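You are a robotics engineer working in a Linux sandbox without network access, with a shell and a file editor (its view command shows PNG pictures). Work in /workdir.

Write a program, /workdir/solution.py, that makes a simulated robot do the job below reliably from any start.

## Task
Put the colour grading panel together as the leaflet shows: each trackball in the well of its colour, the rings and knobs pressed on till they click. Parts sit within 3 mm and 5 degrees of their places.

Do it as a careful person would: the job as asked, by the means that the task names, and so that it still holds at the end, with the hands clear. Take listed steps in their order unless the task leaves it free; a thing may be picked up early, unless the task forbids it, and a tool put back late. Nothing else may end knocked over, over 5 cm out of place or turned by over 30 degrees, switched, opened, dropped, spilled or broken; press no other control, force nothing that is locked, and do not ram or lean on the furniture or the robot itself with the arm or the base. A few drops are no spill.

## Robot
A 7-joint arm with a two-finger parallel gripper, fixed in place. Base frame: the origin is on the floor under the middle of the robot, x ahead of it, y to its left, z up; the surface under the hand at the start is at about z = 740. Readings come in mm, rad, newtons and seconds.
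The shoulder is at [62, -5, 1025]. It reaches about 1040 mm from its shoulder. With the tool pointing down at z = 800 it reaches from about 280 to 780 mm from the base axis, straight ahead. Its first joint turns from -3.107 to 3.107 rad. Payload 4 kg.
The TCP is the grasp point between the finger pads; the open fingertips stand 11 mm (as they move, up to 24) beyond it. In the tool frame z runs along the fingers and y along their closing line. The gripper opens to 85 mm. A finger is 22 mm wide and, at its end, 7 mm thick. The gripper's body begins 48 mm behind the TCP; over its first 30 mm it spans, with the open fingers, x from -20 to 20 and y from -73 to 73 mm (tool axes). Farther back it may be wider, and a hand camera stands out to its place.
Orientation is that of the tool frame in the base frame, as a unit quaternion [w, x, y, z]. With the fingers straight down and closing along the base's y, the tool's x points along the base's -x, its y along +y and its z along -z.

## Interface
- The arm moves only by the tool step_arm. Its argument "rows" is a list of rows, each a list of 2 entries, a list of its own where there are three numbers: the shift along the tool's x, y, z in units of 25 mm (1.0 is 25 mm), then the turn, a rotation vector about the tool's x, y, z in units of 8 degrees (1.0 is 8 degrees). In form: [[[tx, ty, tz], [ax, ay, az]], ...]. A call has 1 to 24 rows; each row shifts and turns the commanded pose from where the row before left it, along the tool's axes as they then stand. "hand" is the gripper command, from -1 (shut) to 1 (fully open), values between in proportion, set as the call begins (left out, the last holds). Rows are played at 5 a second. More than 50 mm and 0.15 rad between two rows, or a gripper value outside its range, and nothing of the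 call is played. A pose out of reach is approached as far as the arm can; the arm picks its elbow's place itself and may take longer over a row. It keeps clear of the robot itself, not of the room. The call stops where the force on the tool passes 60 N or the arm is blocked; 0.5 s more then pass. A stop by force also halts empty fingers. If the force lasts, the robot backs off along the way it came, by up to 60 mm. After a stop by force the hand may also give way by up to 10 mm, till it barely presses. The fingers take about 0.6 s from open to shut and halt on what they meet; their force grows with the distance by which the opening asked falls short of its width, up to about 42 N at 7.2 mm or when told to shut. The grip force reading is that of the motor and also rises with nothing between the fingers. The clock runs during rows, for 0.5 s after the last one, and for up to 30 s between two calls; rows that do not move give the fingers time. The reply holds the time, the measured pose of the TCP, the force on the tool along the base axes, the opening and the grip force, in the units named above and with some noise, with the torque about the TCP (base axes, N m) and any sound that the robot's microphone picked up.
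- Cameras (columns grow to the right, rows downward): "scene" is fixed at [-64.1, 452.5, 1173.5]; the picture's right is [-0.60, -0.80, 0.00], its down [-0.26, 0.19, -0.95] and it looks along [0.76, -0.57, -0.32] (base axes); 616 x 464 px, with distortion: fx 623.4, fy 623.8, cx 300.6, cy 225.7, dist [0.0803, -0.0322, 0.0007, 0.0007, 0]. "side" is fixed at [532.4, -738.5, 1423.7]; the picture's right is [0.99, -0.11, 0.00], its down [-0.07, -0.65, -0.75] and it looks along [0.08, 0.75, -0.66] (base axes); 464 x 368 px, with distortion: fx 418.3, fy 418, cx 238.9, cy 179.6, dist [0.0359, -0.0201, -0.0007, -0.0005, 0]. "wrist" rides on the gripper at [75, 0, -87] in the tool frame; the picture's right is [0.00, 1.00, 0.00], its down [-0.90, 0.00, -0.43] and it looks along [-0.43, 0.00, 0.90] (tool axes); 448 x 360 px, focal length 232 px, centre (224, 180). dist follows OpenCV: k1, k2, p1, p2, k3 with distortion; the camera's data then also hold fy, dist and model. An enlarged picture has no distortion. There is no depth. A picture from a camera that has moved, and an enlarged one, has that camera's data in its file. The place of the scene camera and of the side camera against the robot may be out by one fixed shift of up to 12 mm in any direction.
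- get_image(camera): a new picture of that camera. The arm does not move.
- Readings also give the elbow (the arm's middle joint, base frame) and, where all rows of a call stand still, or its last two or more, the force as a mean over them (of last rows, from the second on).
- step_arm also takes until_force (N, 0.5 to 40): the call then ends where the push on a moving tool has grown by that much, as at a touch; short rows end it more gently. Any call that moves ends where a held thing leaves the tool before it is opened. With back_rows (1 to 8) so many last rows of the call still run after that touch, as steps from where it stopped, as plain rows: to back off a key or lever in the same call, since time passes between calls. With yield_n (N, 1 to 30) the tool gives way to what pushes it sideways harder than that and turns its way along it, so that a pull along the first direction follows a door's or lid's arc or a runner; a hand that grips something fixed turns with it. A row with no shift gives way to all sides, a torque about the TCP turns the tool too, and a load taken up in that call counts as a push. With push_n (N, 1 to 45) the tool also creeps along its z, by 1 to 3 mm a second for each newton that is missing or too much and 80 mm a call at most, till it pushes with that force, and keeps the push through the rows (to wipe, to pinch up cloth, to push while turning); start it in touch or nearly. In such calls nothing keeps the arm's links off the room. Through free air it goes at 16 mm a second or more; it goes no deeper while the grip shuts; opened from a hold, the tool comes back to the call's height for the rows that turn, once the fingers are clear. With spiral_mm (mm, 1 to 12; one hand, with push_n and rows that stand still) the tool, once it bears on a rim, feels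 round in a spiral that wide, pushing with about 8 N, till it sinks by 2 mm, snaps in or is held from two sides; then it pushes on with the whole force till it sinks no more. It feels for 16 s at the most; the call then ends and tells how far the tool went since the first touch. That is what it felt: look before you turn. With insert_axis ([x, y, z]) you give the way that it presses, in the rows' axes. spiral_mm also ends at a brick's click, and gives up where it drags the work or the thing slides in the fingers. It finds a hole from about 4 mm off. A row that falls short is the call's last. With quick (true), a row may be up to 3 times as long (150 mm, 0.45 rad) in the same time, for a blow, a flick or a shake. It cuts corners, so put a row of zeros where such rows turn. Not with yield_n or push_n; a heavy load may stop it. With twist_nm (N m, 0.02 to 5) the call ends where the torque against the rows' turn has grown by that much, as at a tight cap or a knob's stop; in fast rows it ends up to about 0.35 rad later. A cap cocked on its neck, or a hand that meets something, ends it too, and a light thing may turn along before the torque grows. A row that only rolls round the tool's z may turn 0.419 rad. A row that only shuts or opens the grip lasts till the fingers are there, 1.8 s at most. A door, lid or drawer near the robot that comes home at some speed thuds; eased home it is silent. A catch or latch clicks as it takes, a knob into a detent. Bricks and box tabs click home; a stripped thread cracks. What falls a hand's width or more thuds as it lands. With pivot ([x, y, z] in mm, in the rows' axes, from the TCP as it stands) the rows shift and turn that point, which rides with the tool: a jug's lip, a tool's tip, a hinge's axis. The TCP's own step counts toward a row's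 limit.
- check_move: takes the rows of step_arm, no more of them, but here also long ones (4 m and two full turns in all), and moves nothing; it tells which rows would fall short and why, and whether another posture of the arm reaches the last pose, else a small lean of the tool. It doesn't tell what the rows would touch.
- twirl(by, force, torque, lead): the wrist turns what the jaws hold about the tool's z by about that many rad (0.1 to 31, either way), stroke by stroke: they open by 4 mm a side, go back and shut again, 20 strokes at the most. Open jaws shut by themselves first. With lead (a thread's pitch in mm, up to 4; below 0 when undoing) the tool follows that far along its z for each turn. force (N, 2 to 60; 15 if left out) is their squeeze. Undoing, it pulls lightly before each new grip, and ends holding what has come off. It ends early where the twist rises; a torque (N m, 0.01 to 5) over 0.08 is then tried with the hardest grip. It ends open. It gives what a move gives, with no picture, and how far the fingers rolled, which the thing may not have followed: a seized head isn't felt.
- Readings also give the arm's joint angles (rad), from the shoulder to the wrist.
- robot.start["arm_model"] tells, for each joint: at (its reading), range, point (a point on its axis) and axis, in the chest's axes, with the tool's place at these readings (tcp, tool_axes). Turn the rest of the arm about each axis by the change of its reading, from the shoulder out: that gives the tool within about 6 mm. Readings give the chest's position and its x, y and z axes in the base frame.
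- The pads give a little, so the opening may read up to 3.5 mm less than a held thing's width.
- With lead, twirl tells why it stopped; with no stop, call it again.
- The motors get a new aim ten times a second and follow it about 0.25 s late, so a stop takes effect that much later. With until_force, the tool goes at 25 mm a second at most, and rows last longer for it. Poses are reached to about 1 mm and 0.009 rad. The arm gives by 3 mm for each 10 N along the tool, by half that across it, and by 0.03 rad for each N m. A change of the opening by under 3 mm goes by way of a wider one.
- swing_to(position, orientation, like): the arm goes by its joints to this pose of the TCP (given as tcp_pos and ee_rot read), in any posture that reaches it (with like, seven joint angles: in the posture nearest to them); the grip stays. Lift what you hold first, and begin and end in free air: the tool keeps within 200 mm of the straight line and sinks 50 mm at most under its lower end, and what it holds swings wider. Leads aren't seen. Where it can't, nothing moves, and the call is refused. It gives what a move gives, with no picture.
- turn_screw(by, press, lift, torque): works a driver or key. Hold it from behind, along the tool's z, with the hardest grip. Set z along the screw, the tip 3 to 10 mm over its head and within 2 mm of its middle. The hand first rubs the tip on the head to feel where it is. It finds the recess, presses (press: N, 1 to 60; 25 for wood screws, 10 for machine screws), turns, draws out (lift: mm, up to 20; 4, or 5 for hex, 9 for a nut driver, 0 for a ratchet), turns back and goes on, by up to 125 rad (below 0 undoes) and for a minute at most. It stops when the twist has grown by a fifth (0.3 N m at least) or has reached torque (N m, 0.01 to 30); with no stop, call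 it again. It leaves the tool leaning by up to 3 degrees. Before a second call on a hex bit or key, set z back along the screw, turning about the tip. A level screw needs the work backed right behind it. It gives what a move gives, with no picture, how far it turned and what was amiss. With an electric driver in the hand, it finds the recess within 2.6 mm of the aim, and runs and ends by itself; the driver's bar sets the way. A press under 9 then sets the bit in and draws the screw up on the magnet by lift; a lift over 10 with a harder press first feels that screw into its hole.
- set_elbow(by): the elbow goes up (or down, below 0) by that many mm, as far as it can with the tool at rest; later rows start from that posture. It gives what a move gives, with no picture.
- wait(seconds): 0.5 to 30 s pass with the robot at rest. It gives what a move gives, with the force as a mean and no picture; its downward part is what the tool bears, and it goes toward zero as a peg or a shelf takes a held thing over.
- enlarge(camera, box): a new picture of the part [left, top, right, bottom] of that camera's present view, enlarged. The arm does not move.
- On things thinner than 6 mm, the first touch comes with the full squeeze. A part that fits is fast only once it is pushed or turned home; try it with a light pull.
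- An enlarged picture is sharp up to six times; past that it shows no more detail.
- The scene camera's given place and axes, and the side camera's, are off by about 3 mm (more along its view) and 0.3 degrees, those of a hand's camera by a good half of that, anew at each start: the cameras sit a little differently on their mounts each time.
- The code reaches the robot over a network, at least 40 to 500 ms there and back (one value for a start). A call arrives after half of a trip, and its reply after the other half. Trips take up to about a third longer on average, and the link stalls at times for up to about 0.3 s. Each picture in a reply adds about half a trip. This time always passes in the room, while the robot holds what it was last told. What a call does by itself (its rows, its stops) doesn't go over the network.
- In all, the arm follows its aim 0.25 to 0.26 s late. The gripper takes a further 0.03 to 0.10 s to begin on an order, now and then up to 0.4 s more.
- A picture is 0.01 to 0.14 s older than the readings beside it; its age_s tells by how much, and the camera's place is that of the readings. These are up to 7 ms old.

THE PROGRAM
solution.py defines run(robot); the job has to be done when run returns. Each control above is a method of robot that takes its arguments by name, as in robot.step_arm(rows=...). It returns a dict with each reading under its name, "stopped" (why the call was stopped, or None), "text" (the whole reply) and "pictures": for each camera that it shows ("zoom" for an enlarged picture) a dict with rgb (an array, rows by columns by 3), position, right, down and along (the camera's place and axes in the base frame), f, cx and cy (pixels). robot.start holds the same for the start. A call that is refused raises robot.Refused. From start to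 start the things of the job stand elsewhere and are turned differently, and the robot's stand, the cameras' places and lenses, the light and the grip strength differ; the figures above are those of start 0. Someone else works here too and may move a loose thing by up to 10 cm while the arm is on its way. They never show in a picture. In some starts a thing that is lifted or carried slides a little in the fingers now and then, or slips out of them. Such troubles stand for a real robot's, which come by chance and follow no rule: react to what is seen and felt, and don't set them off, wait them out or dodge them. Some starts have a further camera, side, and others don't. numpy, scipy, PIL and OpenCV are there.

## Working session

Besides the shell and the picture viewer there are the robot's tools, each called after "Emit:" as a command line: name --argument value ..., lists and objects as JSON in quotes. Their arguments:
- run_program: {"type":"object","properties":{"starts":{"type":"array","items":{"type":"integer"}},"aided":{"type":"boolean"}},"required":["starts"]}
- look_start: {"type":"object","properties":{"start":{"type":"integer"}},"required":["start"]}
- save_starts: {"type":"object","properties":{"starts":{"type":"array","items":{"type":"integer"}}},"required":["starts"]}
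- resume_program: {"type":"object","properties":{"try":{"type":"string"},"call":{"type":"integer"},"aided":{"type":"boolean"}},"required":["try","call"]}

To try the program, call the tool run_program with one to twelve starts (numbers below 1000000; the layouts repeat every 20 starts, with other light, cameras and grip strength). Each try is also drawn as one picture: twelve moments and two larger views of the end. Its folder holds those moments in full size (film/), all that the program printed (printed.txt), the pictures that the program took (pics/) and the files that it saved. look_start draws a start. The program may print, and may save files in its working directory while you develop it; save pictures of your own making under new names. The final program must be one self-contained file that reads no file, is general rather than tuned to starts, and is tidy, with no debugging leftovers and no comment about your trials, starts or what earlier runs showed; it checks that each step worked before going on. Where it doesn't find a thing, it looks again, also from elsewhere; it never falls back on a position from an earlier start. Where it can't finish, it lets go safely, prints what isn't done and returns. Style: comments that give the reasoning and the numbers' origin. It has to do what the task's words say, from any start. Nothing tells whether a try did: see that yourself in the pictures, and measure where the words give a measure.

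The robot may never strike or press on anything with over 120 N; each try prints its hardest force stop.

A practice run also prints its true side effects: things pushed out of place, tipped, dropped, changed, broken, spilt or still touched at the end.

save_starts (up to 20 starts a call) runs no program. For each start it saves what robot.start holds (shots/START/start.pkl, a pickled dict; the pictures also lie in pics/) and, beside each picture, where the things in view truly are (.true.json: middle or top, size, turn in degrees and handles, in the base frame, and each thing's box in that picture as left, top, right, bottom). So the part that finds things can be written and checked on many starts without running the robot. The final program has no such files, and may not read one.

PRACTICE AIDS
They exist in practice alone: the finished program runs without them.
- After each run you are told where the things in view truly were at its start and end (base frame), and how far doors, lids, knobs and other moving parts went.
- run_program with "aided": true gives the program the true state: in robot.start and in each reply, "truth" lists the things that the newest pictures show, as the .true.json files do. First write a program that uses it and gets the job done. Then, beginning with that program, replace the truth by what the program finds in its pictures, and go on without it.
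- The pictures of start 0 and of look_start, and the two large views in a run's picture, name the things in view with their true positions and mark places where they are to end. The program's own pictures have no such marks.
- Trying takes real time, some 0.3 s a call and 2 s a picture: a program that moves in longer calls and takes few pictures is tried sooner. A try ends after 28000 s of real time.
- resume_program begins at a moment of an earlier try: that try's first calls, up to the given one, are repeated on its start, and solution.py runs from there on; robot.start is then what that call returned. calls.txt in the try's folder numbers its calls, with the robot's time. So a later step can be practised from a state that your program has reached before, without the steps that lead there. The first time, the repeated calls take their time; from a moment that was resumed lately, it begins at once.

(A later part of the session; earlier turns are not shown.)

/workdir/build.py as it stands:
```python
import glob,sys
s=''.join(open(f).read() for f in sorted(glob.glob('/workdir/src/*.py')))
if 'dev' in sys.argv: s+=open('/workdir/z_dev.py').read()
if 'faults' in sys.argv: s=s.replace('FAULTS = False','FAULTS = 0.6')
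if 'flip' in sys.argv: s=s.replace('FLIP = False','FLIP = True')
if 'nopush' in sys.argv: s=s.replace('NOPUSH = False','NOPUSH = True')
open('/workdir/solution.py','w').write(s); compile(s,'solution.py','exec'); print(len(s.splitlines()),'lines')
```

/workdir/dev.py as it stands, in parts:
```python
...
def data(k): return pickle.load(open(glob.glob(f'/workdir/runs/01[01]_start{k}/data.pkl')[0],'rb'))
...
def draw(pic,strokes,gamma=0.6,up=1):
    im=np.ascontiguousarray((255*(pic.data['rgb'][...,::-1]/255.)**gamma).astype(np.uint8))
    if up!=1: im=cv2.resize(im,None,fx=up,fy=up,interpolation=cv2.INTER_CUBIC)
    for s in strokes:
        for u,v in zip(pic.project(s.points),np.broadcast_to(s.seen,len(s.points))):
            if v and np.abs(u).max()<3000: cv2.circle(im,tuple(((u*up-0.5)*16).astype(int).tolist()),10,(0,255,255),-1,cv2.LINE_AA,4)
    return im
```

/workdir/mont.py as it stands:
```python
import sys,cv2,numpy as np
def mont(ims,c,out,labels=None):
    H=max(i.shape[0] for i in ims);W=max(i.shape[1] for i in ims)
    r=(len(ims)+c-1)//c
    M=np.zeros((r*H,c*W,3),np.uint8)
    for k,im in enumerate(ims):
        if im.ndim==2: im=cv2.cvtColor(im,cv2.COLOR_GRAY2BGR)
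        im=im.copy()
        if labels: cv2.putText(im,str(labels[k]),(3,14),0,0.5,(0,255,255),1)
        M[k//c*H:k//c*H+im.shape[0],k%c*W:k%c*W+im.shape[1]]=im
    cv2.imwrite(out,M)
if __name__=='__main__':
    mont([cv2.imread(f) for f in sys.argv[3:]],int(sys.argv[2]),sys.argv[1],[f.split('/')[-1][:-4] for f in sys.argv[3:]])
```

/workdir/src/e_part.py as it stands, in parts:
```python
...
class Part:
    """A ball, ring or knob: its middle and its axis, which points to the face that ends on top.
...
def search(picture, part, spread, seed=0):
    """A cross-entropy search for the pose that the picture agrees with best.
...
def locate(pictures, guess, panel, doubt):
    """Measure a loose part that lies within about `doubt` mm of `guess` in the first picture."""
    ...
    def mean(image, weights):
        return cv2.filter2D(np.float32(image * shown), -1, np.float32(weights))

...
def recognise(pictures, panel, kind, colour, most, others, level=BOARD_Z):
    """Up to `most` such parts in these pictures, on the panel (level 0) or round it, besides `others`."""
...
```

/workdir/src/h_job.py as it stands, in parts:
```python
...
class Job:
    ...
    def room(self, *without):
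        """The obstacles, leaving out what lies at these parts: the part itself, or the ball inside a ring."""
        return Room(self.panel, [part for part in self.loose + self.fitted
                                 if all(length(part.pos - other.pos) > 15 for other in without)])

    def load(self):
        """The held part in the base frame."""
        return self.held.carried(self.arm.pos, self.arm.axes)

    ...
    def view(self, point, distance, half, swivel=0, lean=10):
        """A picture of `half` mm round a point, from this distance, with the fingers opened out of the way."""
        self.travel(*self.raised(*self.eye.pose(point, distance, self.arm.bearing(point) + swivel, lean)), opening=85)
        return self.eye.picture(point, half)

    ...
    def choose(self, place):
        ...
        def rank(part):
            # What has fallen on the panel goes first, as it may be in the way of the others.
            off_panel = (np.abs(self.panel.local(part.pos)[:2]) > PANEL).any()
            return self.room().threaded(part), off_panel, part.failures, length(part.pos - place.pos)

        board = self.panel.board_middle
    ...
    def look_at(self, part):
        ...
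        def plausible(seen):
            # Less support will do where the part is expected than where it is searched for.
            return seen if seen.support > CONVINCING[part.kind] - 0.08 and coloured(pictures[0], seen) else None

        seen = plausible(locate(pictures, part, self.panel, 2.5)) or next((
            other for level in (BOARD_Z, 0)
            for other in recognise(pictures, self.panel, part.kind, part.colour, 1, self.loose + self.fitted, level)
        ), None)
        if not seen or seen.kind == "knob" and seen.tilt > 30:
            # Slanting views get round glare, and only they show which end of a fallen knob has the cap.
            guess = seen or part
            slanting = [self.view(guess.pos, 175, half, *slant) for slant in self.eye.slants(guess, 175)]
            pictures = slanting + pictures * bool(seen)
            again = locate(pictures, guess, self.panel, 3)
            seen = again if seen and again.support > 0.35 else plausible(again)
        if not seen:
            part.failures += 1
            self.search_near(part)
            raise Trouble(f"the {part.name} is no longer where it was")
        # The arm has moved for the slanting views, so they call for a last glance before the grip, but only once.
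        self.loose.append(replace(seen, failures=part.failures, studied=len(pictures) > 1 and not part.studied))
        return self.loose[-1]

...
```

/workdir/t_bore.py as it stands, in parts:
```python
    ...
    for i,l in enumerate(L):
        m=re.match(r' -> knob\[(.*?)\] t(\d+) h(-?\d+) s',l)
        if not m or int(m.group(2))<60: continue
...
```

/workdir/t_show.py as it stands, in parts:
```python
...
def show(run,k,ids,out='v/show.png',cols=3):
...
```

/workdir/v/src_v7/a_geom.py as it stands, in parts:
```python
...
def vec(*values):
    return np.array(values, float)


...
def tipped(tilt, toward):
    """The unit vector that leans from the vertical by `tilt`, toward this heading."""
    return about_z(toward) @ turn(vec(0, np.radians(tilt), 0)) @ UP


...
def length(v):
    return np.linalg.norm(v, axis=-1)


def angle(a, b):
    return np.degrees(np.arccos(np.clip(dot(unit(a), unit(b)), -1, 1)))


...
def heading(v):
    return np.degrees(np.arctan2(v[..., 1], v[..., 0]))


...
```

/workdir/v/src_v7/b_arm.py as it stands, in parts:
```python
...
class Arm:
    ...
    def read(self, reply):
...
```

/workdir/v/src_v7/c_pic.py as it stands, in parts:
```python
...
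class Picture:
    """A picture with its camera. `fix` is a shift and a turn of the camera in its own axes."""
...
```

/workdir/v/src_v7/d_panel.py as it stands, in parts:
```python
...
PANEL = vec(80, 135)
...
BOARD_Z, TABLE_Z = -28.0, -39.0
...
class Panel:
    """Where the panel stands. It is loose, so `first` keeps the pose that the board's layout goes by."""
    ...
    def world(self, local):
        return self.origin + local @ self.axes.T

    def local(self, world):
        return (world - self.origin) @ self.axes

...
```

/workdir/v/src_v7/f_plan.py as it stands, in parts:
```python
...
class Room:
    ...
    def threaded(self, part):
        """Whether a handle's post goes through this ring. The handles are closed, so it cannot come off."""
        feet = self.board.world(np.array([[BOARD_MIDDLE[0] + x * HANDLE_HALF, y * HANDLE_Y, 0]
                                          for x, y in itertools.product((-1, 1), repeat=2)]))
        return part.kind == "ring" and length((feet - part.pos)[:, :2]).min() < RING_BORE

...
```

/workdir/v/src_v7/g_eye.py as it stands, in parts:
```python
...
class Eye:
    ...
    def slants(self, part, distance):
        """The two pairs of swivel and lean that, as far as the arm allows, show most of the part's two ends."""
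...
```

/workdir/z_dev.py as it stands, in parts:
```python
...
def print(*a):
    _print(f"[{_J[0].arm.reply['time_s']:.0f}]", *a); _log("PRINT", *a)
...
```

Emit:
run_program --starts '[22,38,23,24,30,31,35,39]'

```text
start 22: the program ran to its end; ended at 497 s after 349 calls; force stops 0; side effects: none; picture: runs/027_start22/film.png
truly, at the start (base frame, mm): blue trackball middle [223.0, 529.0, 758.0], turned 6.0 degrees; green trackball middle [291.0, 627.0, 769.0], turned 134.0 degrees; red trackball middle [568.0, 433.0, 758.0], turned -102.0 degrees; trackball ring middle [287.0, 210.0, 758.0], turned 148.0 degrees; trackball ring middle [496.0, 82.0, 758.0], turned -100.0 degrees; trackball ring middle [267.0, 77.0, 755.0], turned -106.0 degrees; panel knob middle [360.0, 636.0, 760.0], turned -174.0 degrees; panel knob middle [523.0, 549.0, 760.0], turned -32.0 degrees; panel knob middle [311.0, 288.0, 760.0], turned -87.0 degrees; panel knob middle [296.0, 514.0, 760.0], turned -43.0 degrees; grading panel middle [435.0, 380.0, 771.0], turned -90.0 degrees; red t-shirt middle [594.0, -189.0, 774.0]
truly, at the end (base frame, mm): blue trackball middle [404.0, 465.0, 784.0], turned 44.0 degrees; green trackball middle [405.0, 381.0, 784.0], turned 114.0 degrees; red trackball middle [404.0, 295.0, 784.0], turned 148.0 degrees; trackball ring middle [404.0, 465.0, 786.0], turned 157.0 degrees; trackball ring middle [404.0, 380.0, 786.0], turned -60.0 degrees; trackball ring middle [404.0, 295.0, 786.0], turned -82.0 degrees; panel knob middle [476.0, 415.0, 790.0], turned 156.0 degrees; panel knob middle [476.0, 275.0, 790.0], turned -63.0 degrees; panel knob middle [476.0, 345.0, 790.0], turned -66.0 degrees; panel knob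 middle [476.0, 485.0, 790.0], turned -62.0 degrees; grading panel middle [434.0, 380.0, 771.0], turned -90.0 degrees; panel parts board middle [390.0, 380.0, 761.0], turned -90.0 degrees; grading panel leaflet middle [724.0, 442.0, 873.0], turned -95.0 degrees
[158] Trying again: the ring slipped out.
[237] Trying again: the ring slipped out.
[287] Trying again: the knob slipped out.
[335] Trying again: the knob slipped out.
[385] Trying again: the knob slipped out.
[495] The panel is together.

start 38: the program ran to its end; ended at 449 s after 274 calls; force stops 0; side effects: none; picture: runs/027_start38/film.png
truly, at the start (base frame, mm): blue trackball middle [664.0, 135.0, 769.0], turned -83.0 degrees; green trackball middle [478.0, 146.0, 769.0], turned -109.0 degrees; red trackball middle [709.0, 14.0, 758.0], turned 149.0 degrees; trackball ring middle [407.0, -279.0, 758.0], turned 90.0 degrees; trackball ring middle [441.0, -167.0, 758.0], turned -91.0 degrees; trackball ring middle [612.0, -418.0, 758.0], turned -94.0 degrees; panel knob middle [402.0, 105.0, 760.0], turned 25.0 degrees; panel knob middle [412.0, -105.0, 760.0], turned 35.0 degrees; panel knob middle [642.0, -360.0, 760.0], turned 37.0 degrees; panel knob middle [729.0, -264.0, 749.0], turned -81.0 degrees; grading panel middle [585.0, -120.0, 771.0], turned -90.0 degrees; panel parts board middle [540.0, -120.0, 761.0], turned -90.0 degrees
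truly, at the end (base frame, mm): blue trackball middle [556.0, -35.0, 784.0], turned -84.0 degrees; green trackball middle [555.0, -119.0, 784.0], turned -139.0 degrees; red trackball middle [555.0, -205.0, 784.0], turned 99.0 degrees; trackball ring middle [555.0, -120.0, 786.0], turned 120.0 degrees; trackball ring middle [555.0, -35.0, 786.0], turned -71.0 degrees; trackball ring middle [555.0, -205.0, 786.0], turned -84.0 degrees; panel knob middle [627.0, -85.0, 790.0], turned -7.0 degrees; panel knob middle [627.0, -15.0, 790.0], turned 55.0 degrees; panel knob middle [627.0, -225.0, 790.0], turned 94.0 degrees; panel knob middle [627.0, -155.0, 790.0], turned -91.0 degrees; grading panel middle [585.0, -120.0, 771.0], turned -90.0 degrees; panel parts board middle [540.0, -120.0, 761.0], turned -90.0 degrees; grading panel leaflet middle [878.0, -99.0, 873.0], turned -97.0 degrees
[284] Trying again: the fingers missed the knob.
[310] Trying again: the knob slipped out.
[445] The panel is together.

start 23: the program ran to its end; ended at 545 s after 304 calls; force stops 0; side effects: none; picture: runs/027_start23/film.png
truly, at the start (base frame, mm): blue trackball middle [431.0, 170.0, 769.0], turned 107.0 degrees; green trackball middle [369.0, -16.0, 758.0], turned -118.0 degrees; red trackball middle [463.0, 23.0, 769.0], turned 10.0 degrees; trackball ring middle [667.0, -336.0, 758.0], turned -3.0 degrees; trackball ring middle [410.0, -241.0, 758.0], turned 88.0 degrees; trackball ring middle [541.0, -372.0, 757.0], turned -16.0 degrees; panel knob middle [698.0, -34.0, 749.0], turned -87.0 degrees; panel knob middle [429.0, -351.0, 760.0], turned -126.0 degrees; panel knob middle [549.0, 95.0, 760.0], turned -91.0 degrees; panel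 knob middle [598.0, -390.0, 750.0], turned -5.0 degrees; grading panel middle [585.0, -70.0, 771.0], turned -90.0 degrees; panel parts board middle [540.0, -70.0, 761.0], turned -90.0 degrees
truly, at the end (base frame, mm): blue trackball middle [555.0, 15.0, 784.0], turned 77.0 degrees; green trackball middle [555.0, -70.0, 784.0], turned -128.0 degrees; red trackball middle [555.0, -155.0, 784.0], turned -10.0 degrees; trackball ring middle [554.0, 15.0, 786.0], turned 67.0 degrees; trackball ring middle [555.0, -155.0, 786.0], turned 101.0 degrees; trackball ring middle [555.0, -70.0, 786.0], turned 100.0 degrees; panel knob middle [626.0, 35.0, 790.0], turned -67.0 degrees; panel knob middle [627.0, -35.0, 790.0], turned -78.0 degrees; panel knob middle [627.0, -105.0, 790.0], turned 179.0 degrees; panel knob middle [606.0, -384.0, 750.0], turned 3.0 degrees; grading panel middle [585.0, -70.0, 771.0], turned -90.0 degrees; panel parts board middle [540.0, -70.0, 761.0], turned -90.0 degrees; grading panel leaflet middle [887.0, -114.0, 873.0], turned -90.0 degrees
[174] Trying again: the ring slipped out.
[242] Trying again: the ring slipped out.
[336] Trying again: the knob slipped out.
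[413] Trying again: the knob slipped out.
[502] Trying again: there is no safe grip on the knob.
[518] Trying again: there is no safe grip on the knob.
[531] Giving up: there is no safe grip on the knob.
[539] Not done: knob.

start 24: the program ran to its end; ended at 707 s after 341 calls; force stops 0; side effects: none; picture: runs/027_start24/film.png
truly, at the start (base frame, mm): blue trackball middle [777.0, 161.0, 769.0], turned -161.0 degrees; green trackball middle [569.0, 154.0, 769.0], turned -44.0 degrees; red trackball middle [475.0, 129.0, 758.0], turned -34.0 degrees; trackball ring middle [519.0, -206.0, 758.0], turned 133.0 degrees; trackball ring middle [647.0, -281.0, 758.0], turned -154.0 degrees; trackball ring middle [537.0, -92.0, 758.0], turned 156.0 degrees; panel knob middle [547.0, 213.0, 760.0], turned 42.0 degrees; panel knob middle [486.0, 37.0, 750.0], turned 94.0 degrees; panel knob middle [554.0, -298.0, 760.0], turned 170.0 degrees; panel knob middle [481.0, -295.0, 749.0], turned -23.0 degrees; panel parts board middle [640.0, -20.0, 761.0], turned -90.0 degrees; grading panel middle [685.0, -20.0, 771.0], turned -90.0 degrees
truly, at the end (base frame, mm): blue trackball middle [655.0, 65.0, 784.0], turned -153.0 degrees; green trackball middle [655.0, -20.0, 784.0], turned -65.0 degrees; red trackball middle [656.0, -105.0, 784.0], turned -54.0 degrees; trackball ring middle [655.0, 65.0, 786.0], turned 163.0 degrees; trackball ring middle [655.0, -20.0, 786.0], turned -65.0 degrees; trackball ring middle [655.0, -105.0, 786.0], turned 161.0 degrees; panel knob middle [727.0, -125.0, 790.0], turned 24.0 degrees; panel knob middle [727.0, -55.0, 790.0], turned -68.0 degrees; panel knob middle [727.0, 85.0, 790.0],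 turned -150.0 degrees; panel knob middle [556.0, -184.0, 760.0], turned 35.0 degrees; grading panel middle [685.0, -20.0, 771.0], turned -90.0 degrees; panel parts board middle [640.0, -20.0, 761.0], turned -90.0 degrees; grading panel leaflet middle [957.0, -35.0, 873.0], turned -82.0 degrees
[174] Trying again: the ring slipped out.
[305] Trying again: the knob slipped out.
[418] Trying again: the knob slipped out.
[466] Trying again: the knob is no longer where it was.
[497] Trying again: the knob is no longer where it was.
[516] Giving up: there is no safe grip on the knob.
[700] Not done: knob.

start 30: the program ran to its end; ended at 516 s after 332 calls; force stops 0; side effects: none; picture: runs/027_start30/film.png
truly, at the start (base frame, mm): blue trackball middle [712.0, -87.0, 758.0], turned -71.0 degrees; green trackball middle [667.0, 75.0, 769.0], turned -31.0 degrees; red trackball middle [402.0, -18.0, 769.0], turned 90.0 degrees; trackball ring middle [618.0, -424.0, 757.0], turned 141.0 degrees; trackball ring middle [380.0, -326.0, 753.0], turned 13.0 degrees; trackball ring middle [662.0, -328.0, 758.0], turned 173.0 degrees; panel knob middle [379.0, 52.0, 750.0], turned 89.0 degrees; panel knob middle [500.0, 56.0, 760.0], turned -118.0 degrees; panel knob middle [462.0, -273.0, 760.0], turned 80.0 degrees; panel knob middle [717.0, -34.0, 749.0], turned -33.0 degrees; panel parts board middle [540.0, -120.0, 761.0], turned -90.0 degrees; grading panel middle [585.0, -120.0, 771.0], turned -90.0 degrees
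truly, at the end (base frame, mm): blue trackball middle [555.0, -34.0, 784.0], turned -41.0 degrees; green trackball middle [555.0, -120.0, 784.0], turned -99.0 degrees; red trackball middle [555.0, -205.0, 784.0], turned 69.0 degrees; trackball ring middle [555.0, -205.0, 786.0], turned 156.0 degrees; trackball ring middle [555.0, -120.0, 786.0], turned 26.0 degrees; trackball ring middle [555.0, -35.0, 786.0], turned -141.0 degrees; panel knob middle [627.0, -155.0, 790.0], turned -55.0 degrees; panel knob middle [627.0, -85.0, 790.0], turned -128.0 degrees; panel knob middle [627.0, -225.0, 790.0], turned -41.0 degrees; panel knob middle [627.0, -15.0, 790.0], turned -54.0 degrees; grading panel middle [585.0, -120.0, 771.0], turned -90.0 degrees; panel parts board middle [540.0, -120.0, 761.0], turned -90.0 degrees; grading panel leaflet middle [866.0, -146.0, 873.0], turned -95.0 degrees
[151] Trying again: the ring slipped out.
[200] Trying again: the ring slipped out.
[248] Trying again: the ring slipped out.
[359] Trying again: the knob slipped out.
[514] The panel is together.

start 31: the program ran to its end; ended at 595 s after 347 calls; force stops 0; side effects: none; picture: runs/027_start31/film.png
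truly, at the start (base frame, mm): blue trackball middle [797.0, 206.0, 758.0], turned 176.0 degrees; green trackball middle [708.0, 299.0, 769.0], turned -99.0 degrees; red trackball middle [518.0, 310.0, 769.0], turned 65.0 degrees; trackball ring middle [546.0, -277.0, 756.0], turned 49.0 degrees; trackball ring middle [543.0, -175.0, 758.0], turned 45.0 degrees; trackball ring middle [723.0, -211.0, 758.0], turned -87.0 degrees; panel knob middle [507.0, 169.0, 760.0], turned -115.0 degrees; panel knob middle [465.0, 129.0, 749.0], turned 4.0 degrees; panel knob middle [480.0, -17.0, 749.0], turned -69.0 degrees; panel knob middle [472.0, 246.0, 750.0], turned -82.0 degrees; panel parts board middle [640.0, 30.0, 761.0], turned -90.0 degrees; grading panel middle [685.0, 30.0, 771.0], turned -90.0 degrees
truly, at the end (base frame, mm): blue trackball middle [655.0, 116.0, 784.0], turned -177.0 degrees; green trackball middle [655.0, 30.0, 784.0], turned -121.0 degrees; red trackball middle [654.0, -55.0, 784.0], turned 37.0 degrees; trackball ring middle [655.0, -55.0, 786.0], turned 81.0 degrees; trackball ring middle [655.0, 115.0, 786.0], turned 75.0 degrees; trackball ring middle [655.0, 30.0, 786.0], turned -67.0 degrees; panel knob middle [727.0, 65.0, 790.0], turned -126.0 degrees; panel knob middle [727.0, 135.0, 790.0], turned -5.0 degrees; panel knob middle [727.0, -75.0, 790.0], turned -141.0 degrees; panel knob middle [727.0, -5.0, 790.0], turned -137.0 degrees; grading panel middle [685.0, 30.0, 771.0], turned -90.0 degrees; panel parts board middle [640.0, 30.0, 761.0], turned -90.0 degrees; grading panel leaflet middle [975.0, -50.0, 873.0], turned -80.0 degrees
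[247] Trying again: the ring slipped out.
[310] Trying again: the knob slipped out.
[370] Trying again: the knob slipped out.
[551] Trying again: the knob slipped out.
[590] The panel is together.

start 35: the program ran to its end; ended at 461 s after 279 calls; force stops 0; side effects: none; picture: runs/027_start35/film.png
truly, at the start (base frame, mm): blue trackball middle [512.0, -109.0, 769.0], turned -22.0 degrees; green trackball middle [420.0, -40.0, 758.0], turned -85.0 degrees; red trackball middle [567.0, 244.0, 769.0], turned -75.0 degrees; trackball ring middle [480.0, -301.0, 758.0], turned 83.0 degrees; trackball ring middle [497.0, -208.0, 758.0], turned -100.0 degrees; trackball ring middle [673.0, -327.0, 756.0], turned 128.0 degrees; panel knob middle [559.0, -222.0, 760.0], turned -47.0 degrees; panel knob middle [727.0, 221.0, 760.0], turned 23.0 degrees; panel knob middle [437.0, -128.0, 749.0], turned 80.0 degrees; panel knob middle [429.0, 64.0, 750.0], turned -93.0 degrees
truly, at the end (base frame, mm): blue trackball middle [605.0, 65.0, 784.0], turned -2.0 degrees; green trackball middle [605.0, -19.0, 784.0], turned -76.0 degrees; red trackball middle [605.0, -105.0, 784.0], turned -163.0 degrees; trackball ring middle [605.0, -20.0, 786.0], turned 123.0 degrees; trackball ring middle [605.0, 65.0, 786.0], turned -60.0 degrees; trackball ring middle [605.0, -105.0, 786.0], turned 167.0 degrees; panel knob middle [677.0, 15.0, 790.0], turned -28.0 degrees; panel knob middle [677.0, -125.0, 790.0], turned 19.0 degrees; panel knob middle [677.0, 85.0, 790.0], turned 89.0 degrees; panel knob middle [677.0, -55.0, 790.0], turned 109.0 degrees; grading panel middle [635.0, -20.0, 771.0], turned -90.0 degrees; panel parts board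 middle [590.0, -20.0, 761.0], turned -90.0 degrees; grading panel leaflet middle [917.0, -88.0, 873.0], turned -87.0 degrees
[222] Trying again: the ring slipped out.
[280] Trying again: the knob slipped out.
[457] The panel is together.

start 39: the program ran to its end; ended at 632 s after 402 calls; force stops 0; side effects: none; picture: runs/027_start39/film.png
truly, at the start (base frame, mm): blue trackball middle [713.0, 177.0, 769.0], turned -137.0 degrees; green trackball middle [806.0, 117.0, 758.0], turned 22.0 degrees; red trackball middle [513.0, 83.0, 769.0], turned 174.0 degrees; trackball ring middle [534.0, -354.0, 758.0], turned -27.0 degrees; trackball ring middle [717.0, -280.0, 758.0], turned 175.0 degrees; trackball ring middle [537.0, -160.0, 758.0], turned 54.0 degrees; panel knob middle [749.0, 135.0, 760.0], turned -136.0 degrees; panel knob middle [474.0, -31.0, 750.0], turned -82.0 degrees; panel knob middle [826.0, -2.0, 749.0], turned 104.0 degrees; panel knob middle [481.0, 131.0, 749.0], turned -115.0 degrees
truly, at the end (base frame, mm): blue trackball middle [654.0, 15.0, 784.0], turned -155.0 degrees; green trackball middle [655.0, -70.0, 784.0], turned 13.0 degrees; red trackball middle [655.0, -155.0, 784.0], turned 156.0 degrees; trackball ring middle [655.0, -70.0, 786.0], turned -4.0 degrees; trackball ring middle [655.0, 15.0, 786.0], turned -167.0 degrees; trackball ring middle [655.0, -155.0, 786.0], turned 67.0 degrees; panel knob middle [727.0, 35.0, 790.0], turned -136.0 degrees; panel knob middle [727.0, -105.0, 790.0], turned 172.0 degrees; panel knob middle [727.0, -175.0, 790.0], turned 5.0 degrees; panel knob middle [727.0, -35.0, 790.0], turned -114.0 degrees; grading panel middle [685.0, -70.0, 771.0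], turned -90.0 degrees; panel parts board middle [640.0, -70.0, 761.0], turned -90.0 degrees; grading panel leaflet middle [963.0, -155.0, 873.0], turned -87.0 degrees
[153] Trying again: the ring slipped out.
[210] Trying again: the ring slipped out.
[316] Trying again: the knob slipped out.
[434] Trying again: the knob slipped out.
[509] Trying again: the knob slipped out.
[629] The panel is together.
```

```bash
cd /workdir && for k in 23 24; do echo == $k; grep -n -v "^  #" runs/027_start$k/log.txt | grep -v ":track\|:load\|: -> held\|:let_go\|:is_home\|:recover" | cut -c1-175 > /tmp/l$k; done; tail -28 /tmp/l23; echo; grep -n "fit knob" /tmp/l24
```

```text
== 23
== 24
352:loose knob[-157.4 -281.   -19.5] t0 h62 s0.95; knob[-34.9 164.6 -19.5] t0 h-13 s0.93; knob[  19.6 -314.7  -28.8] t90 h-86 s0.95
354:plan 0.0 held[ 0.   0.  19.4] lean0.0 roll0.0 s0.00 slack 7 slide [0. 0. 0.] pick [-156.3 -281.    -0.1] goal knob[42.  35.  11.5] t0 h0 s0.00 0.6s
356:look_at knob[-156.3 -281.   -19.5] t0 h62 s0.95
358: -> knob[-156.1 -280.4  -19.5] t0 h-31 s0.99
359:plan 0.0 held[ 0.   0.  19.4] lean0.0 roll0.0 s0.00 slack 7 slide [0. 0. 0.] pick [-156.1 -280.4   -0.1] goal knob[42.  35.  11.5] t0 h0 s0.00 0.2s
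369:press_on
384:===== fit knob[ 42.  -35.   11.5] t0 h0 s0.00
385:plan 0.2 held[ 0.   0.  19.4] lean0.0 roll0.0 s0.00 slack 7 slide [0. 0. 0.] pick [-34.4 164.4  -0.1] goal knob[ 42.  -35.   11.5] t0 h0 s0.00 0.8s
387:look_at knob[-34.4 164.4 -19.5] t0 h-13 s0.93
389: -> knob[-33.8 164.6 -19.5] t0 h-98 s0.99
390:plan 0.3 held[ 0.   0.  19.4] lean0.0 roll0.0 s0.00 slack 7 slide [0. 0. 0.] pick [-33.8 164.6  -0.1] goal knob[ 42.  -35.   11.5] t0 h0 s0.00 0.7s
401:press_on
416:===== fit knob[  42.  -105.    11.5] t0 h0 s0.00
418:look_at knob[  20.5 -315.   -28.8] t90 h-86 s0.95
424: -> knob[  18.4 -315.3  -28.8] t90 h-174 s0.38
425:plan 25.0 6.0s
426:PRINT Trying again: there is no safe grip on the knob.
431:loose knob[  18.4 -315.3  -28.8] t90 h-174 s0.38
434:look_at knob[  18.8 -315.1  -28.8] t90 h-174 s0.38
436: -> knob[  18.8 -315.1  -28.8] t90 h-174 s0.38
437:plan 25.0 4.9s
438:PRINT Trying again: there is no safe grip on the knob.
443:loose knob[  18.8 -315.1  -28.8] t90 h-174 s0.38
446:look_at knob[  18.7 -315.1  -28.8] t90 h-174 s0.38
448: -> knob[  18.7 -315.1  -28.8] t90 h-174 s0.38
449:plan 25.0 5.8s
450:PRINT Giving up: there is no safe grip on the knob.
472:PRINT Not done: knob.

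53:230:===== fit knob[ 42.  105.   11.5] t0 h0 s0.00
76:315:===== fit knob[42.  35.  11.5] t0 h0 s0.00
105:398:===== fit knob[ 42.  -35.   11.5] t0 h0 s0.00
123:473:===== fit knob[  42.  -105.    11.5] t0 h0 s0.00
```

```bash
cd /workdir && awk '/fit knob/{n++} n==2' /tmp/l24 | cut -c1-150 | head -60
```

```text
315:===== fit knob[42.  35.  11.5] t0 h0 s0.00
316:plan 0.2 held[ 0.   0.  19.4] lean0.0 roll0.0 s0.00 slack 7 slide [0. 0. 0.] pick [-204.4 -274.7  -11.1] goal knob[42.  35.  11.5] t0 h0 s0.00 0.2
318:look_at knob[-204.4 -274.7  -30.5] t0 h22 s0.98
320: -> knob[-203.9 -274.8  -30.5] t0 h-178 s0.99
321:plan 0.2 held[ 0.   0.  19.4] lean0.0 roll0.0 s0.00 slack 7 slide [0. 0. 0.] pick [-203.9 -274.8  -11.1] goal knob[42.  35.  11.5] t0 h0 s0.00 0.4
328:press_on
329:FAULT knob at [-31.9 -56.1  60.7]
331:search_near
334:loose knob[-118.3  219.9  -19.5] t0 h142 s0.92; knob[ -62.4 -197.   -19.5] t0 h0 s0.76; knob[-33.2 -36.9  11.3] t98 h-178 s0.81
335:PRINT Trying again: the knob slipped out.
340:loose knob[-118.3  219.9  -19.5] t0 h142 s0.92; knob[ -62.4 -197.   -19.5] t0 h0 s0.76; knob[-33.2 -36.9  11.3] t98 h-178 s0.81
343:look_at knob[-33.  -37.2  11.3] t98 h-178 s0.81
349: -> knob[-33.  -39.8  10.2] t90 h-89 s0.53
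350:plan 4.3 held[-3.   0.  20.9] lean90.0 roll0.0 s0.00 slack 7 slide [0. 0. 0.] pick [-33.  -42.8  31.1] goal knob[  27.1 -198.   -15.2] t35 h0 s0.5
351:detour [-69.6 -62.   60. ]
353:look_at knob[-33.  -39.8  10.2] t90 h-89 s0.53
359:search_near
362:loose knob[-118.2  219.6  -19.5] t0 h142 s0.92; knob[ -62.2 -197.3  -19.5] t0 h0 s0.76; knob[-32.9 -36.7  12.1] t105 h-0 s0.77
363:PRINT Trying again: the knob is no longer where it was.
368:loose knob[-118.2  219.6  -19.5] t0 h142 s0.92; knob[ -62.2 -197.3  -19.5] t0 h0 s0.76; knob[-32.9 -36.7  12.1] t105 h-0 s0.77
371:look_at knob[-33.  -36.7  12.1] t105 h-0 s0.77
377:search_near
380:loose knob[-118.4  219.6  -19.5] t0 h142 s0.92; knob[ -62.3 -197.3  -19.5] t0 h0 s0.76; knob[-33.2 -38.   10.2] t90 h92 s0.81
381:PRINT Trying again: the knob is no longer where it was.
386:loose knob[-118.4  219.6  -19.5] t0 h142 s0.92; knob[ -62.3 -197.3  -19.5] t0 h0 s0.76; knob[-33.2 -38.   10.2] t90 h92 s0.81
389:look_at knob[-33.3 -38.   10.2] t90 h92 s0.81
395: -> knob[-31.1 -46.2  10.2] t90 h-6 s0.38
396:plan 25.0 4.9s
397:PRINT Giving up: there is no safe grip on the knob.
```

```bash
cd /workdir && cat > t_look.py <<'E'
from dev import *
import re
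# usage: run:firstline:lastline ...
ims=[]
for a in sys.argv[1:]:
    run,l0,l1=a.split(':'); D=pickle.load(open(f'runs/{run}/data.pkl','rb')); L=open(f'runs/{run}/log.txt').read().splitlines()[int(l0)-1:int(l1)]
    print('\n'.join(l[:110] for l in L))
    ids=[int(m.group(1)) for l in L for m in [re.search(r'pic (\d+)',l)] if m]
    row=[cv2.resize(draw(Picture(D['pics'][i]['pic'],D['fix']),[]),(448,360),interpolation=cv2.INTER_CUBIC) for i in ids[:3]]
    ims.append(np.hstack(row+[row[0]*0]*(3-len(row))))
cv2.imwrite('v/show.png',np.vstack(ims))
E
python t_look.py 027_start23:418:424 027_start24:343:349 027_start24:371:377
```

```text
look_at knob[  20.5 -315.   -28.8] t90 h-86 s0.95
  #279 pic 56
  #280 t498 step_ 13 {'hand': 1.0} [  25.4 -296.1   64.2] y-105 l15 F[0.1 0.8 0.4] w85.5  
  #281 pic 57
  #282 t502 step_ 13 {'hand': 1.0} [  -9.8 -232.2   58.6] y-70 l40 F[-0.7  0.3 -0.2] w85.5  
  #283 pic 58
 -> knob[  18.4 -315.3  -28.8] t90 h-174 s0.38
look_at knob[-33.  -37.2  11.3] t98 h-178 s0.81
  #224 pic 49
  #225 t431 step_ 10 {'hand': 1.0} [-41.  -43.1 105.1] y30 l20 F[ 0.3 -0.7  0. ] w85.4  
  #226 pic 50
  #227 t434 step_ 9 {'hand': 1.0} [-105.9  -81.6   59. ] y30 l40 F[ 0.1  0.3 -0.7] w85.4  
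  #228 pic 51
 -> knob[-33.  -39.8  10.2] t90 h-89 s0.53
look_at knob[-33.  -36.7  12.1] t105 h-0 s0.77
  #241 pic 57
  #242 t486 step_ 14 {'hand': 1.0} [-36.7 -29.  102.9] y-75 l20 F[0.5 0.7 0.3] w85.0  
  #243 pic 58
  #244 t491 step_ 19 {'hand': 1.0} [-36.4 -45.9 103.7] y65 l20 F[0.6 0.4 0.9] w85.0  
  #245 pic 59
search_near
```

View /workdir/v/show.png

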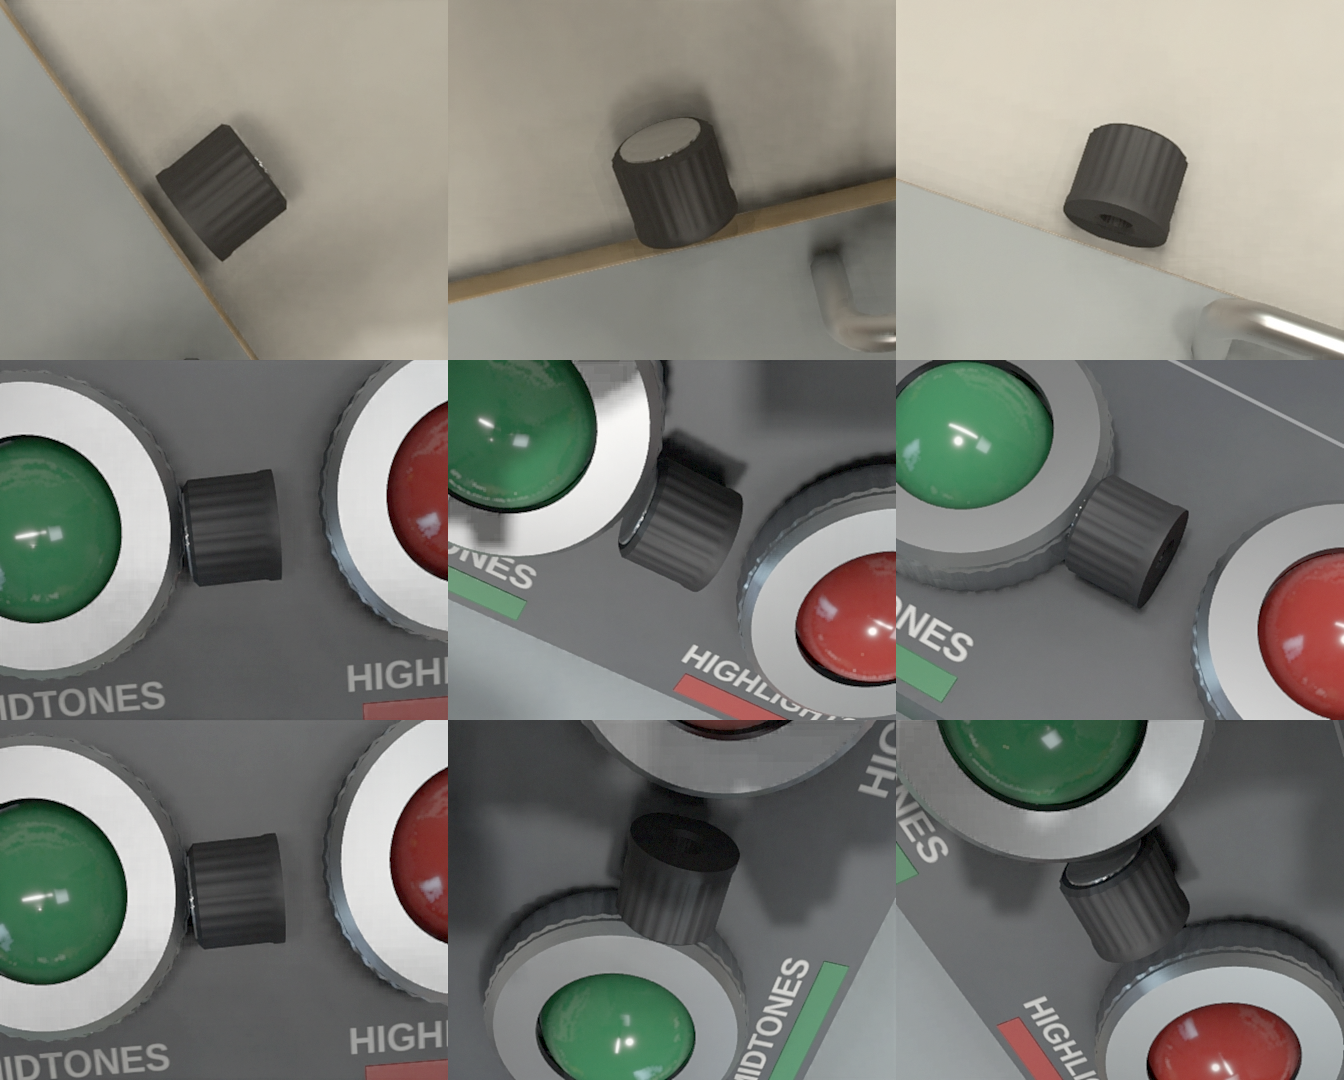

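```bash
cd /workdir && cat > t_lying.py <<'E'
from dev import *
import re
rows=[]
for f in sorted(glob.glob('runs/02[0-9]_*/log.txt')+glob.glob('runs/01[89]_*/log.txt')):
    L=open(f).read().splitlines(); D=None
    for n,l in enumerate(L):
        if not l.startswith('look_at knob'): continue
        ids=[]; res=None
        for m in L[n+1:n+14]:
            if m.startswith(' -> ') or m.startswith('search_near'): res=m; break
            q=re.search(r' pic (\d+)',m)
            if q: ids.append(int(q.group(1)))
        if len(ids)!=3: continue
        D=D or pickle.load(open(f.replace('log.txt','data.pkl'),'rb'))
        pos=vec(*map(float,re.search(r'\[(.*?)\]',l).group(1).split())); t,h=map(float,re.search(r' t(\d+) h(-?\d+)',l).groups())
        tr=[x for x in L[:n] if x.startswith('track')]
        rows.append((f[5:-8]+f':{n+1}',[D['pics'][i]['pic'] for i in ids],D['fix'],D['panel'],pos,tipped(t,h),res))
print(len(rows)); pickle.dump(rows,open('v/lying.pkl','wb'))
E
python t_lying.py; cat > t_lying2.py <<'E'
from dev import *
from multiprocessing import Pool
cv2.setNumThreads(1)
rows=pickle.load(open('v/lying.pkl','rb'))
def go(i):
    f,pics,fix,P,pos,axis,res=rows[i]; panel=Panel(*P); ps=[Picture(d,fix) for d in pics]
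    g=Part('knob',panel.world(pos),axis); t=time.time()
    a=locate(ps[:1],g,panel,2.5)
    if a.support<0.6: a=next((o for lv in (BOARD_Z,0) for o in recognise(ps[:1],panel,'knob','',1,[],lv)),a)
    b=locate(ps[1:]+ps[:1],a,panel,3); c=locate(ps,a,panel,3)
    S=lambda p:f"t{p.tilt:.0f} h{heading(p.axis):.0f} s{p.support:.2f}"
    return f,panel.local(a.pos).round(),S(a),S(b),S(c),angle(b.axis,c.axis),b.support,c.support,b.pos,b.axis,time.time()-t
R=Pool(2).map(go,range(len(rows)),1); pickle.dump(R,open('v/lying_res.pkl','wb'))
for i,r in enumerate(R):
    if r[5]>12 or min(r[6:8])<0.55: print(i,r[0],r[1],'| top',r[2],'| slant first',r[3],'| top first',r[4])
print(len(R),np.median([r[6] for r in R]),np.median([r[7] for r in R]),np.mean([r[-1] for r in R]))
E
OMP_NUM_THREADS=1 timeout 570 python t_lying2.py
```

```text
111
22 023_start13:137 [-170. -244.  -18.] | top t90 h-89 s0.08 | slant first t90 h88 s0.06 | top first t90 h180 s0.06
75 024_start4:291 [  42. -197.  -17.] | top t82 h-151 s0.89 | slant first t97 h30 s0.78 | top first t83 h-151 s0.77
88 026_start22:425 [-123.  -90.  -20.] | top t0 h-166 s0.53 | slant first t0 h-159 s0.53 | top first t0 h-160 s0.54
90 027_start23:418 [  20. -313.  -28.] | top t81 h93 s0.83 | slant first t90 h-174 s0.38 | top first t90 h-87 s0.61
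92 027_start24:343 [-33. -37.  10.] | top t90 h91 s0.67 | slant first t90 h-91 s0.50 | top first t90 h-90 s0.54
93 027_start24:353 [-33. -38.  10.] | top t90 h91 s0.51 | slant first t90 h89 s0.50 | top first t90 h91 s0.51
94 027_start24:371 [-33. -37.  12.] | top t108 h91 s0.67 | slant first t90 h91 s0.52 | top first t90 h93 s0.48
95 027_start24:389 [-33. -37.  10.] | top t90 h91 s0.67 | slant first t90 h-6 s0.36 | top first t90 h92 s0.54
96 027_start24:400 [-33. -39.   8.] | top t86 h-89 s0.77 | slant first t90 h173 s0.34 | top first t90 h93 s0.50
97 027_start24:408 [-33. -37.  10.] | top t90 h91 s0.70 | slant first t90 h91 s0.54 | top first t90 h91 s0.54
98 027_start24:418 [-33. -37.  23.] | top t99 h92 s0.68 | slant first t90 h91 s0.51 | top first t90 h92 s0.51
111 0.7454299230003187 0.7419370813143477 8.346861944542274
```

```bash
cd /workdir && cat > t_lying3.py <<'E'
from dev import *
from multiprocessing import Pool
cv2.setNumThreads(1)
rows=pickle.load(open('v/lying.pkl','rb')); old=pickle.load(open('v/lying_res.pkl','rb'))
def go(i):
    f,pics,fix,P,pos,axis,res=rows[i]; panel=Panel(*P); ps=[Picture(d,fix) for d in pics]
    g=Part('knob',old[i][8],old[i][9])
    o=[locate(ps[j:]+ps[:j],g,panel,3) for j in range(3)]; b=max(o,key=lambda p:p.support)
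    S=lambda p:f"t{p.tilt:.0f} h{heading(p.axis):.0f} s{p.support:.2f}"
    return i,f,[S(p) for p in o],S(b),max(angle(p.axis,b.axis) for p in o),angle(b.axis,old[i][9])
for r in Pool(2).map(go,range(len(rows)),1):
    if r[4]>12 or r[5]>12: print(*r[:4],round(r[5]))
E
OMP_NUM_THREADS=1 timeout 570 python t_lying3.py
```

```text
22 023_start13:137 ['t90 h6 s0.06', 't90 h89 s0.06', 't90 h-142 s0.06'] t90 h-142 s0.06 130
72 024_start4:203 ['t97 h29 s0.71', 't82 h-151 s0.72', 't90 h-151 s0.70'] t82 h-151 s0.72 0
90 027_start23:418 ['t90 h-87 s0.59', 't90 h-87 s0.61', 't90 h-86 s0.55'] t90 h-87 s0.61 87
95 027_start24:389 ['t90 h90 s0.53', 't90 h-8 s0.37', 't90 h-178 s0.33'] t90 h90 s0.53 96
96 027_start24:400 ['t90 h91 s0.56', 't90 h172 s0.36', 't90 h-87 s0.42'] t90 h91 s0.56 82
```

```bash
cd /workdir && python - <<'E'
s=open('/workdir/src/h_job.py').read()
old=s[s.index("            slanting = [self.view(guess.pos"):s.index("        if not seen:\n            part.failures += 1")]
new='''            slanting = [self.view(guess.pos, 175, half, *slant) for slant in self.eye.slants(guess, 175)]
            pictures = slanting + pictures * bool(seen)
            # A knob is about as long as it is wide, so a search in one picture may come out a quarter turn off.
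            again = max((locate(pictures[i:] + pictures[:i], guess, self.panel, 3) for i in range(len(pictures))),
                        key=lambda other: other.support)
            seen = again if seen and again.support > 0.45 else plausible(again)
'''
s=s.replace(old,new)
old='''                part.failures += 1
                raise (Trouble if part.failures < 4 else Hopeless)(f"there is no safe grip on the {part.name}")
'''
new='''                part.failures, part.studied = part.failures + 1, False
                raise (Hopeless if part.failures > 4 else Trouble)(f"there is no safe grip on the {part.name}")
'''
assert old in s
s=s.replace(old,new)
old='''            # What has fallen on the panel goes first, as it may be in the way of the others.
            off_panel = (np.abs(self.panel.local(part.pos)[:2]) > PANEL).any()
            return self.room().threaded(part), off_panel, part.failures, length(part.pos - place.pos)
'''
new='''            # What has fallen on the panel goes first, as it may be in the way of the others; but not for ever.
            later = (np.abs(self.panel.local(part.pos)[:2]) > PANEL).any() or part.failures > 3
            return self.room().threaded(part), later, part.failures, length(part.pos - place.pos)
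'''
assert old in s
s=s.replace(old,new)
open('/workdir/src/h_job.py','w').write(s)
E
awk 'length>120' src/*.py; python build.py dev faults; cp -r src v/src_v8
```

```text
1740 lines
```

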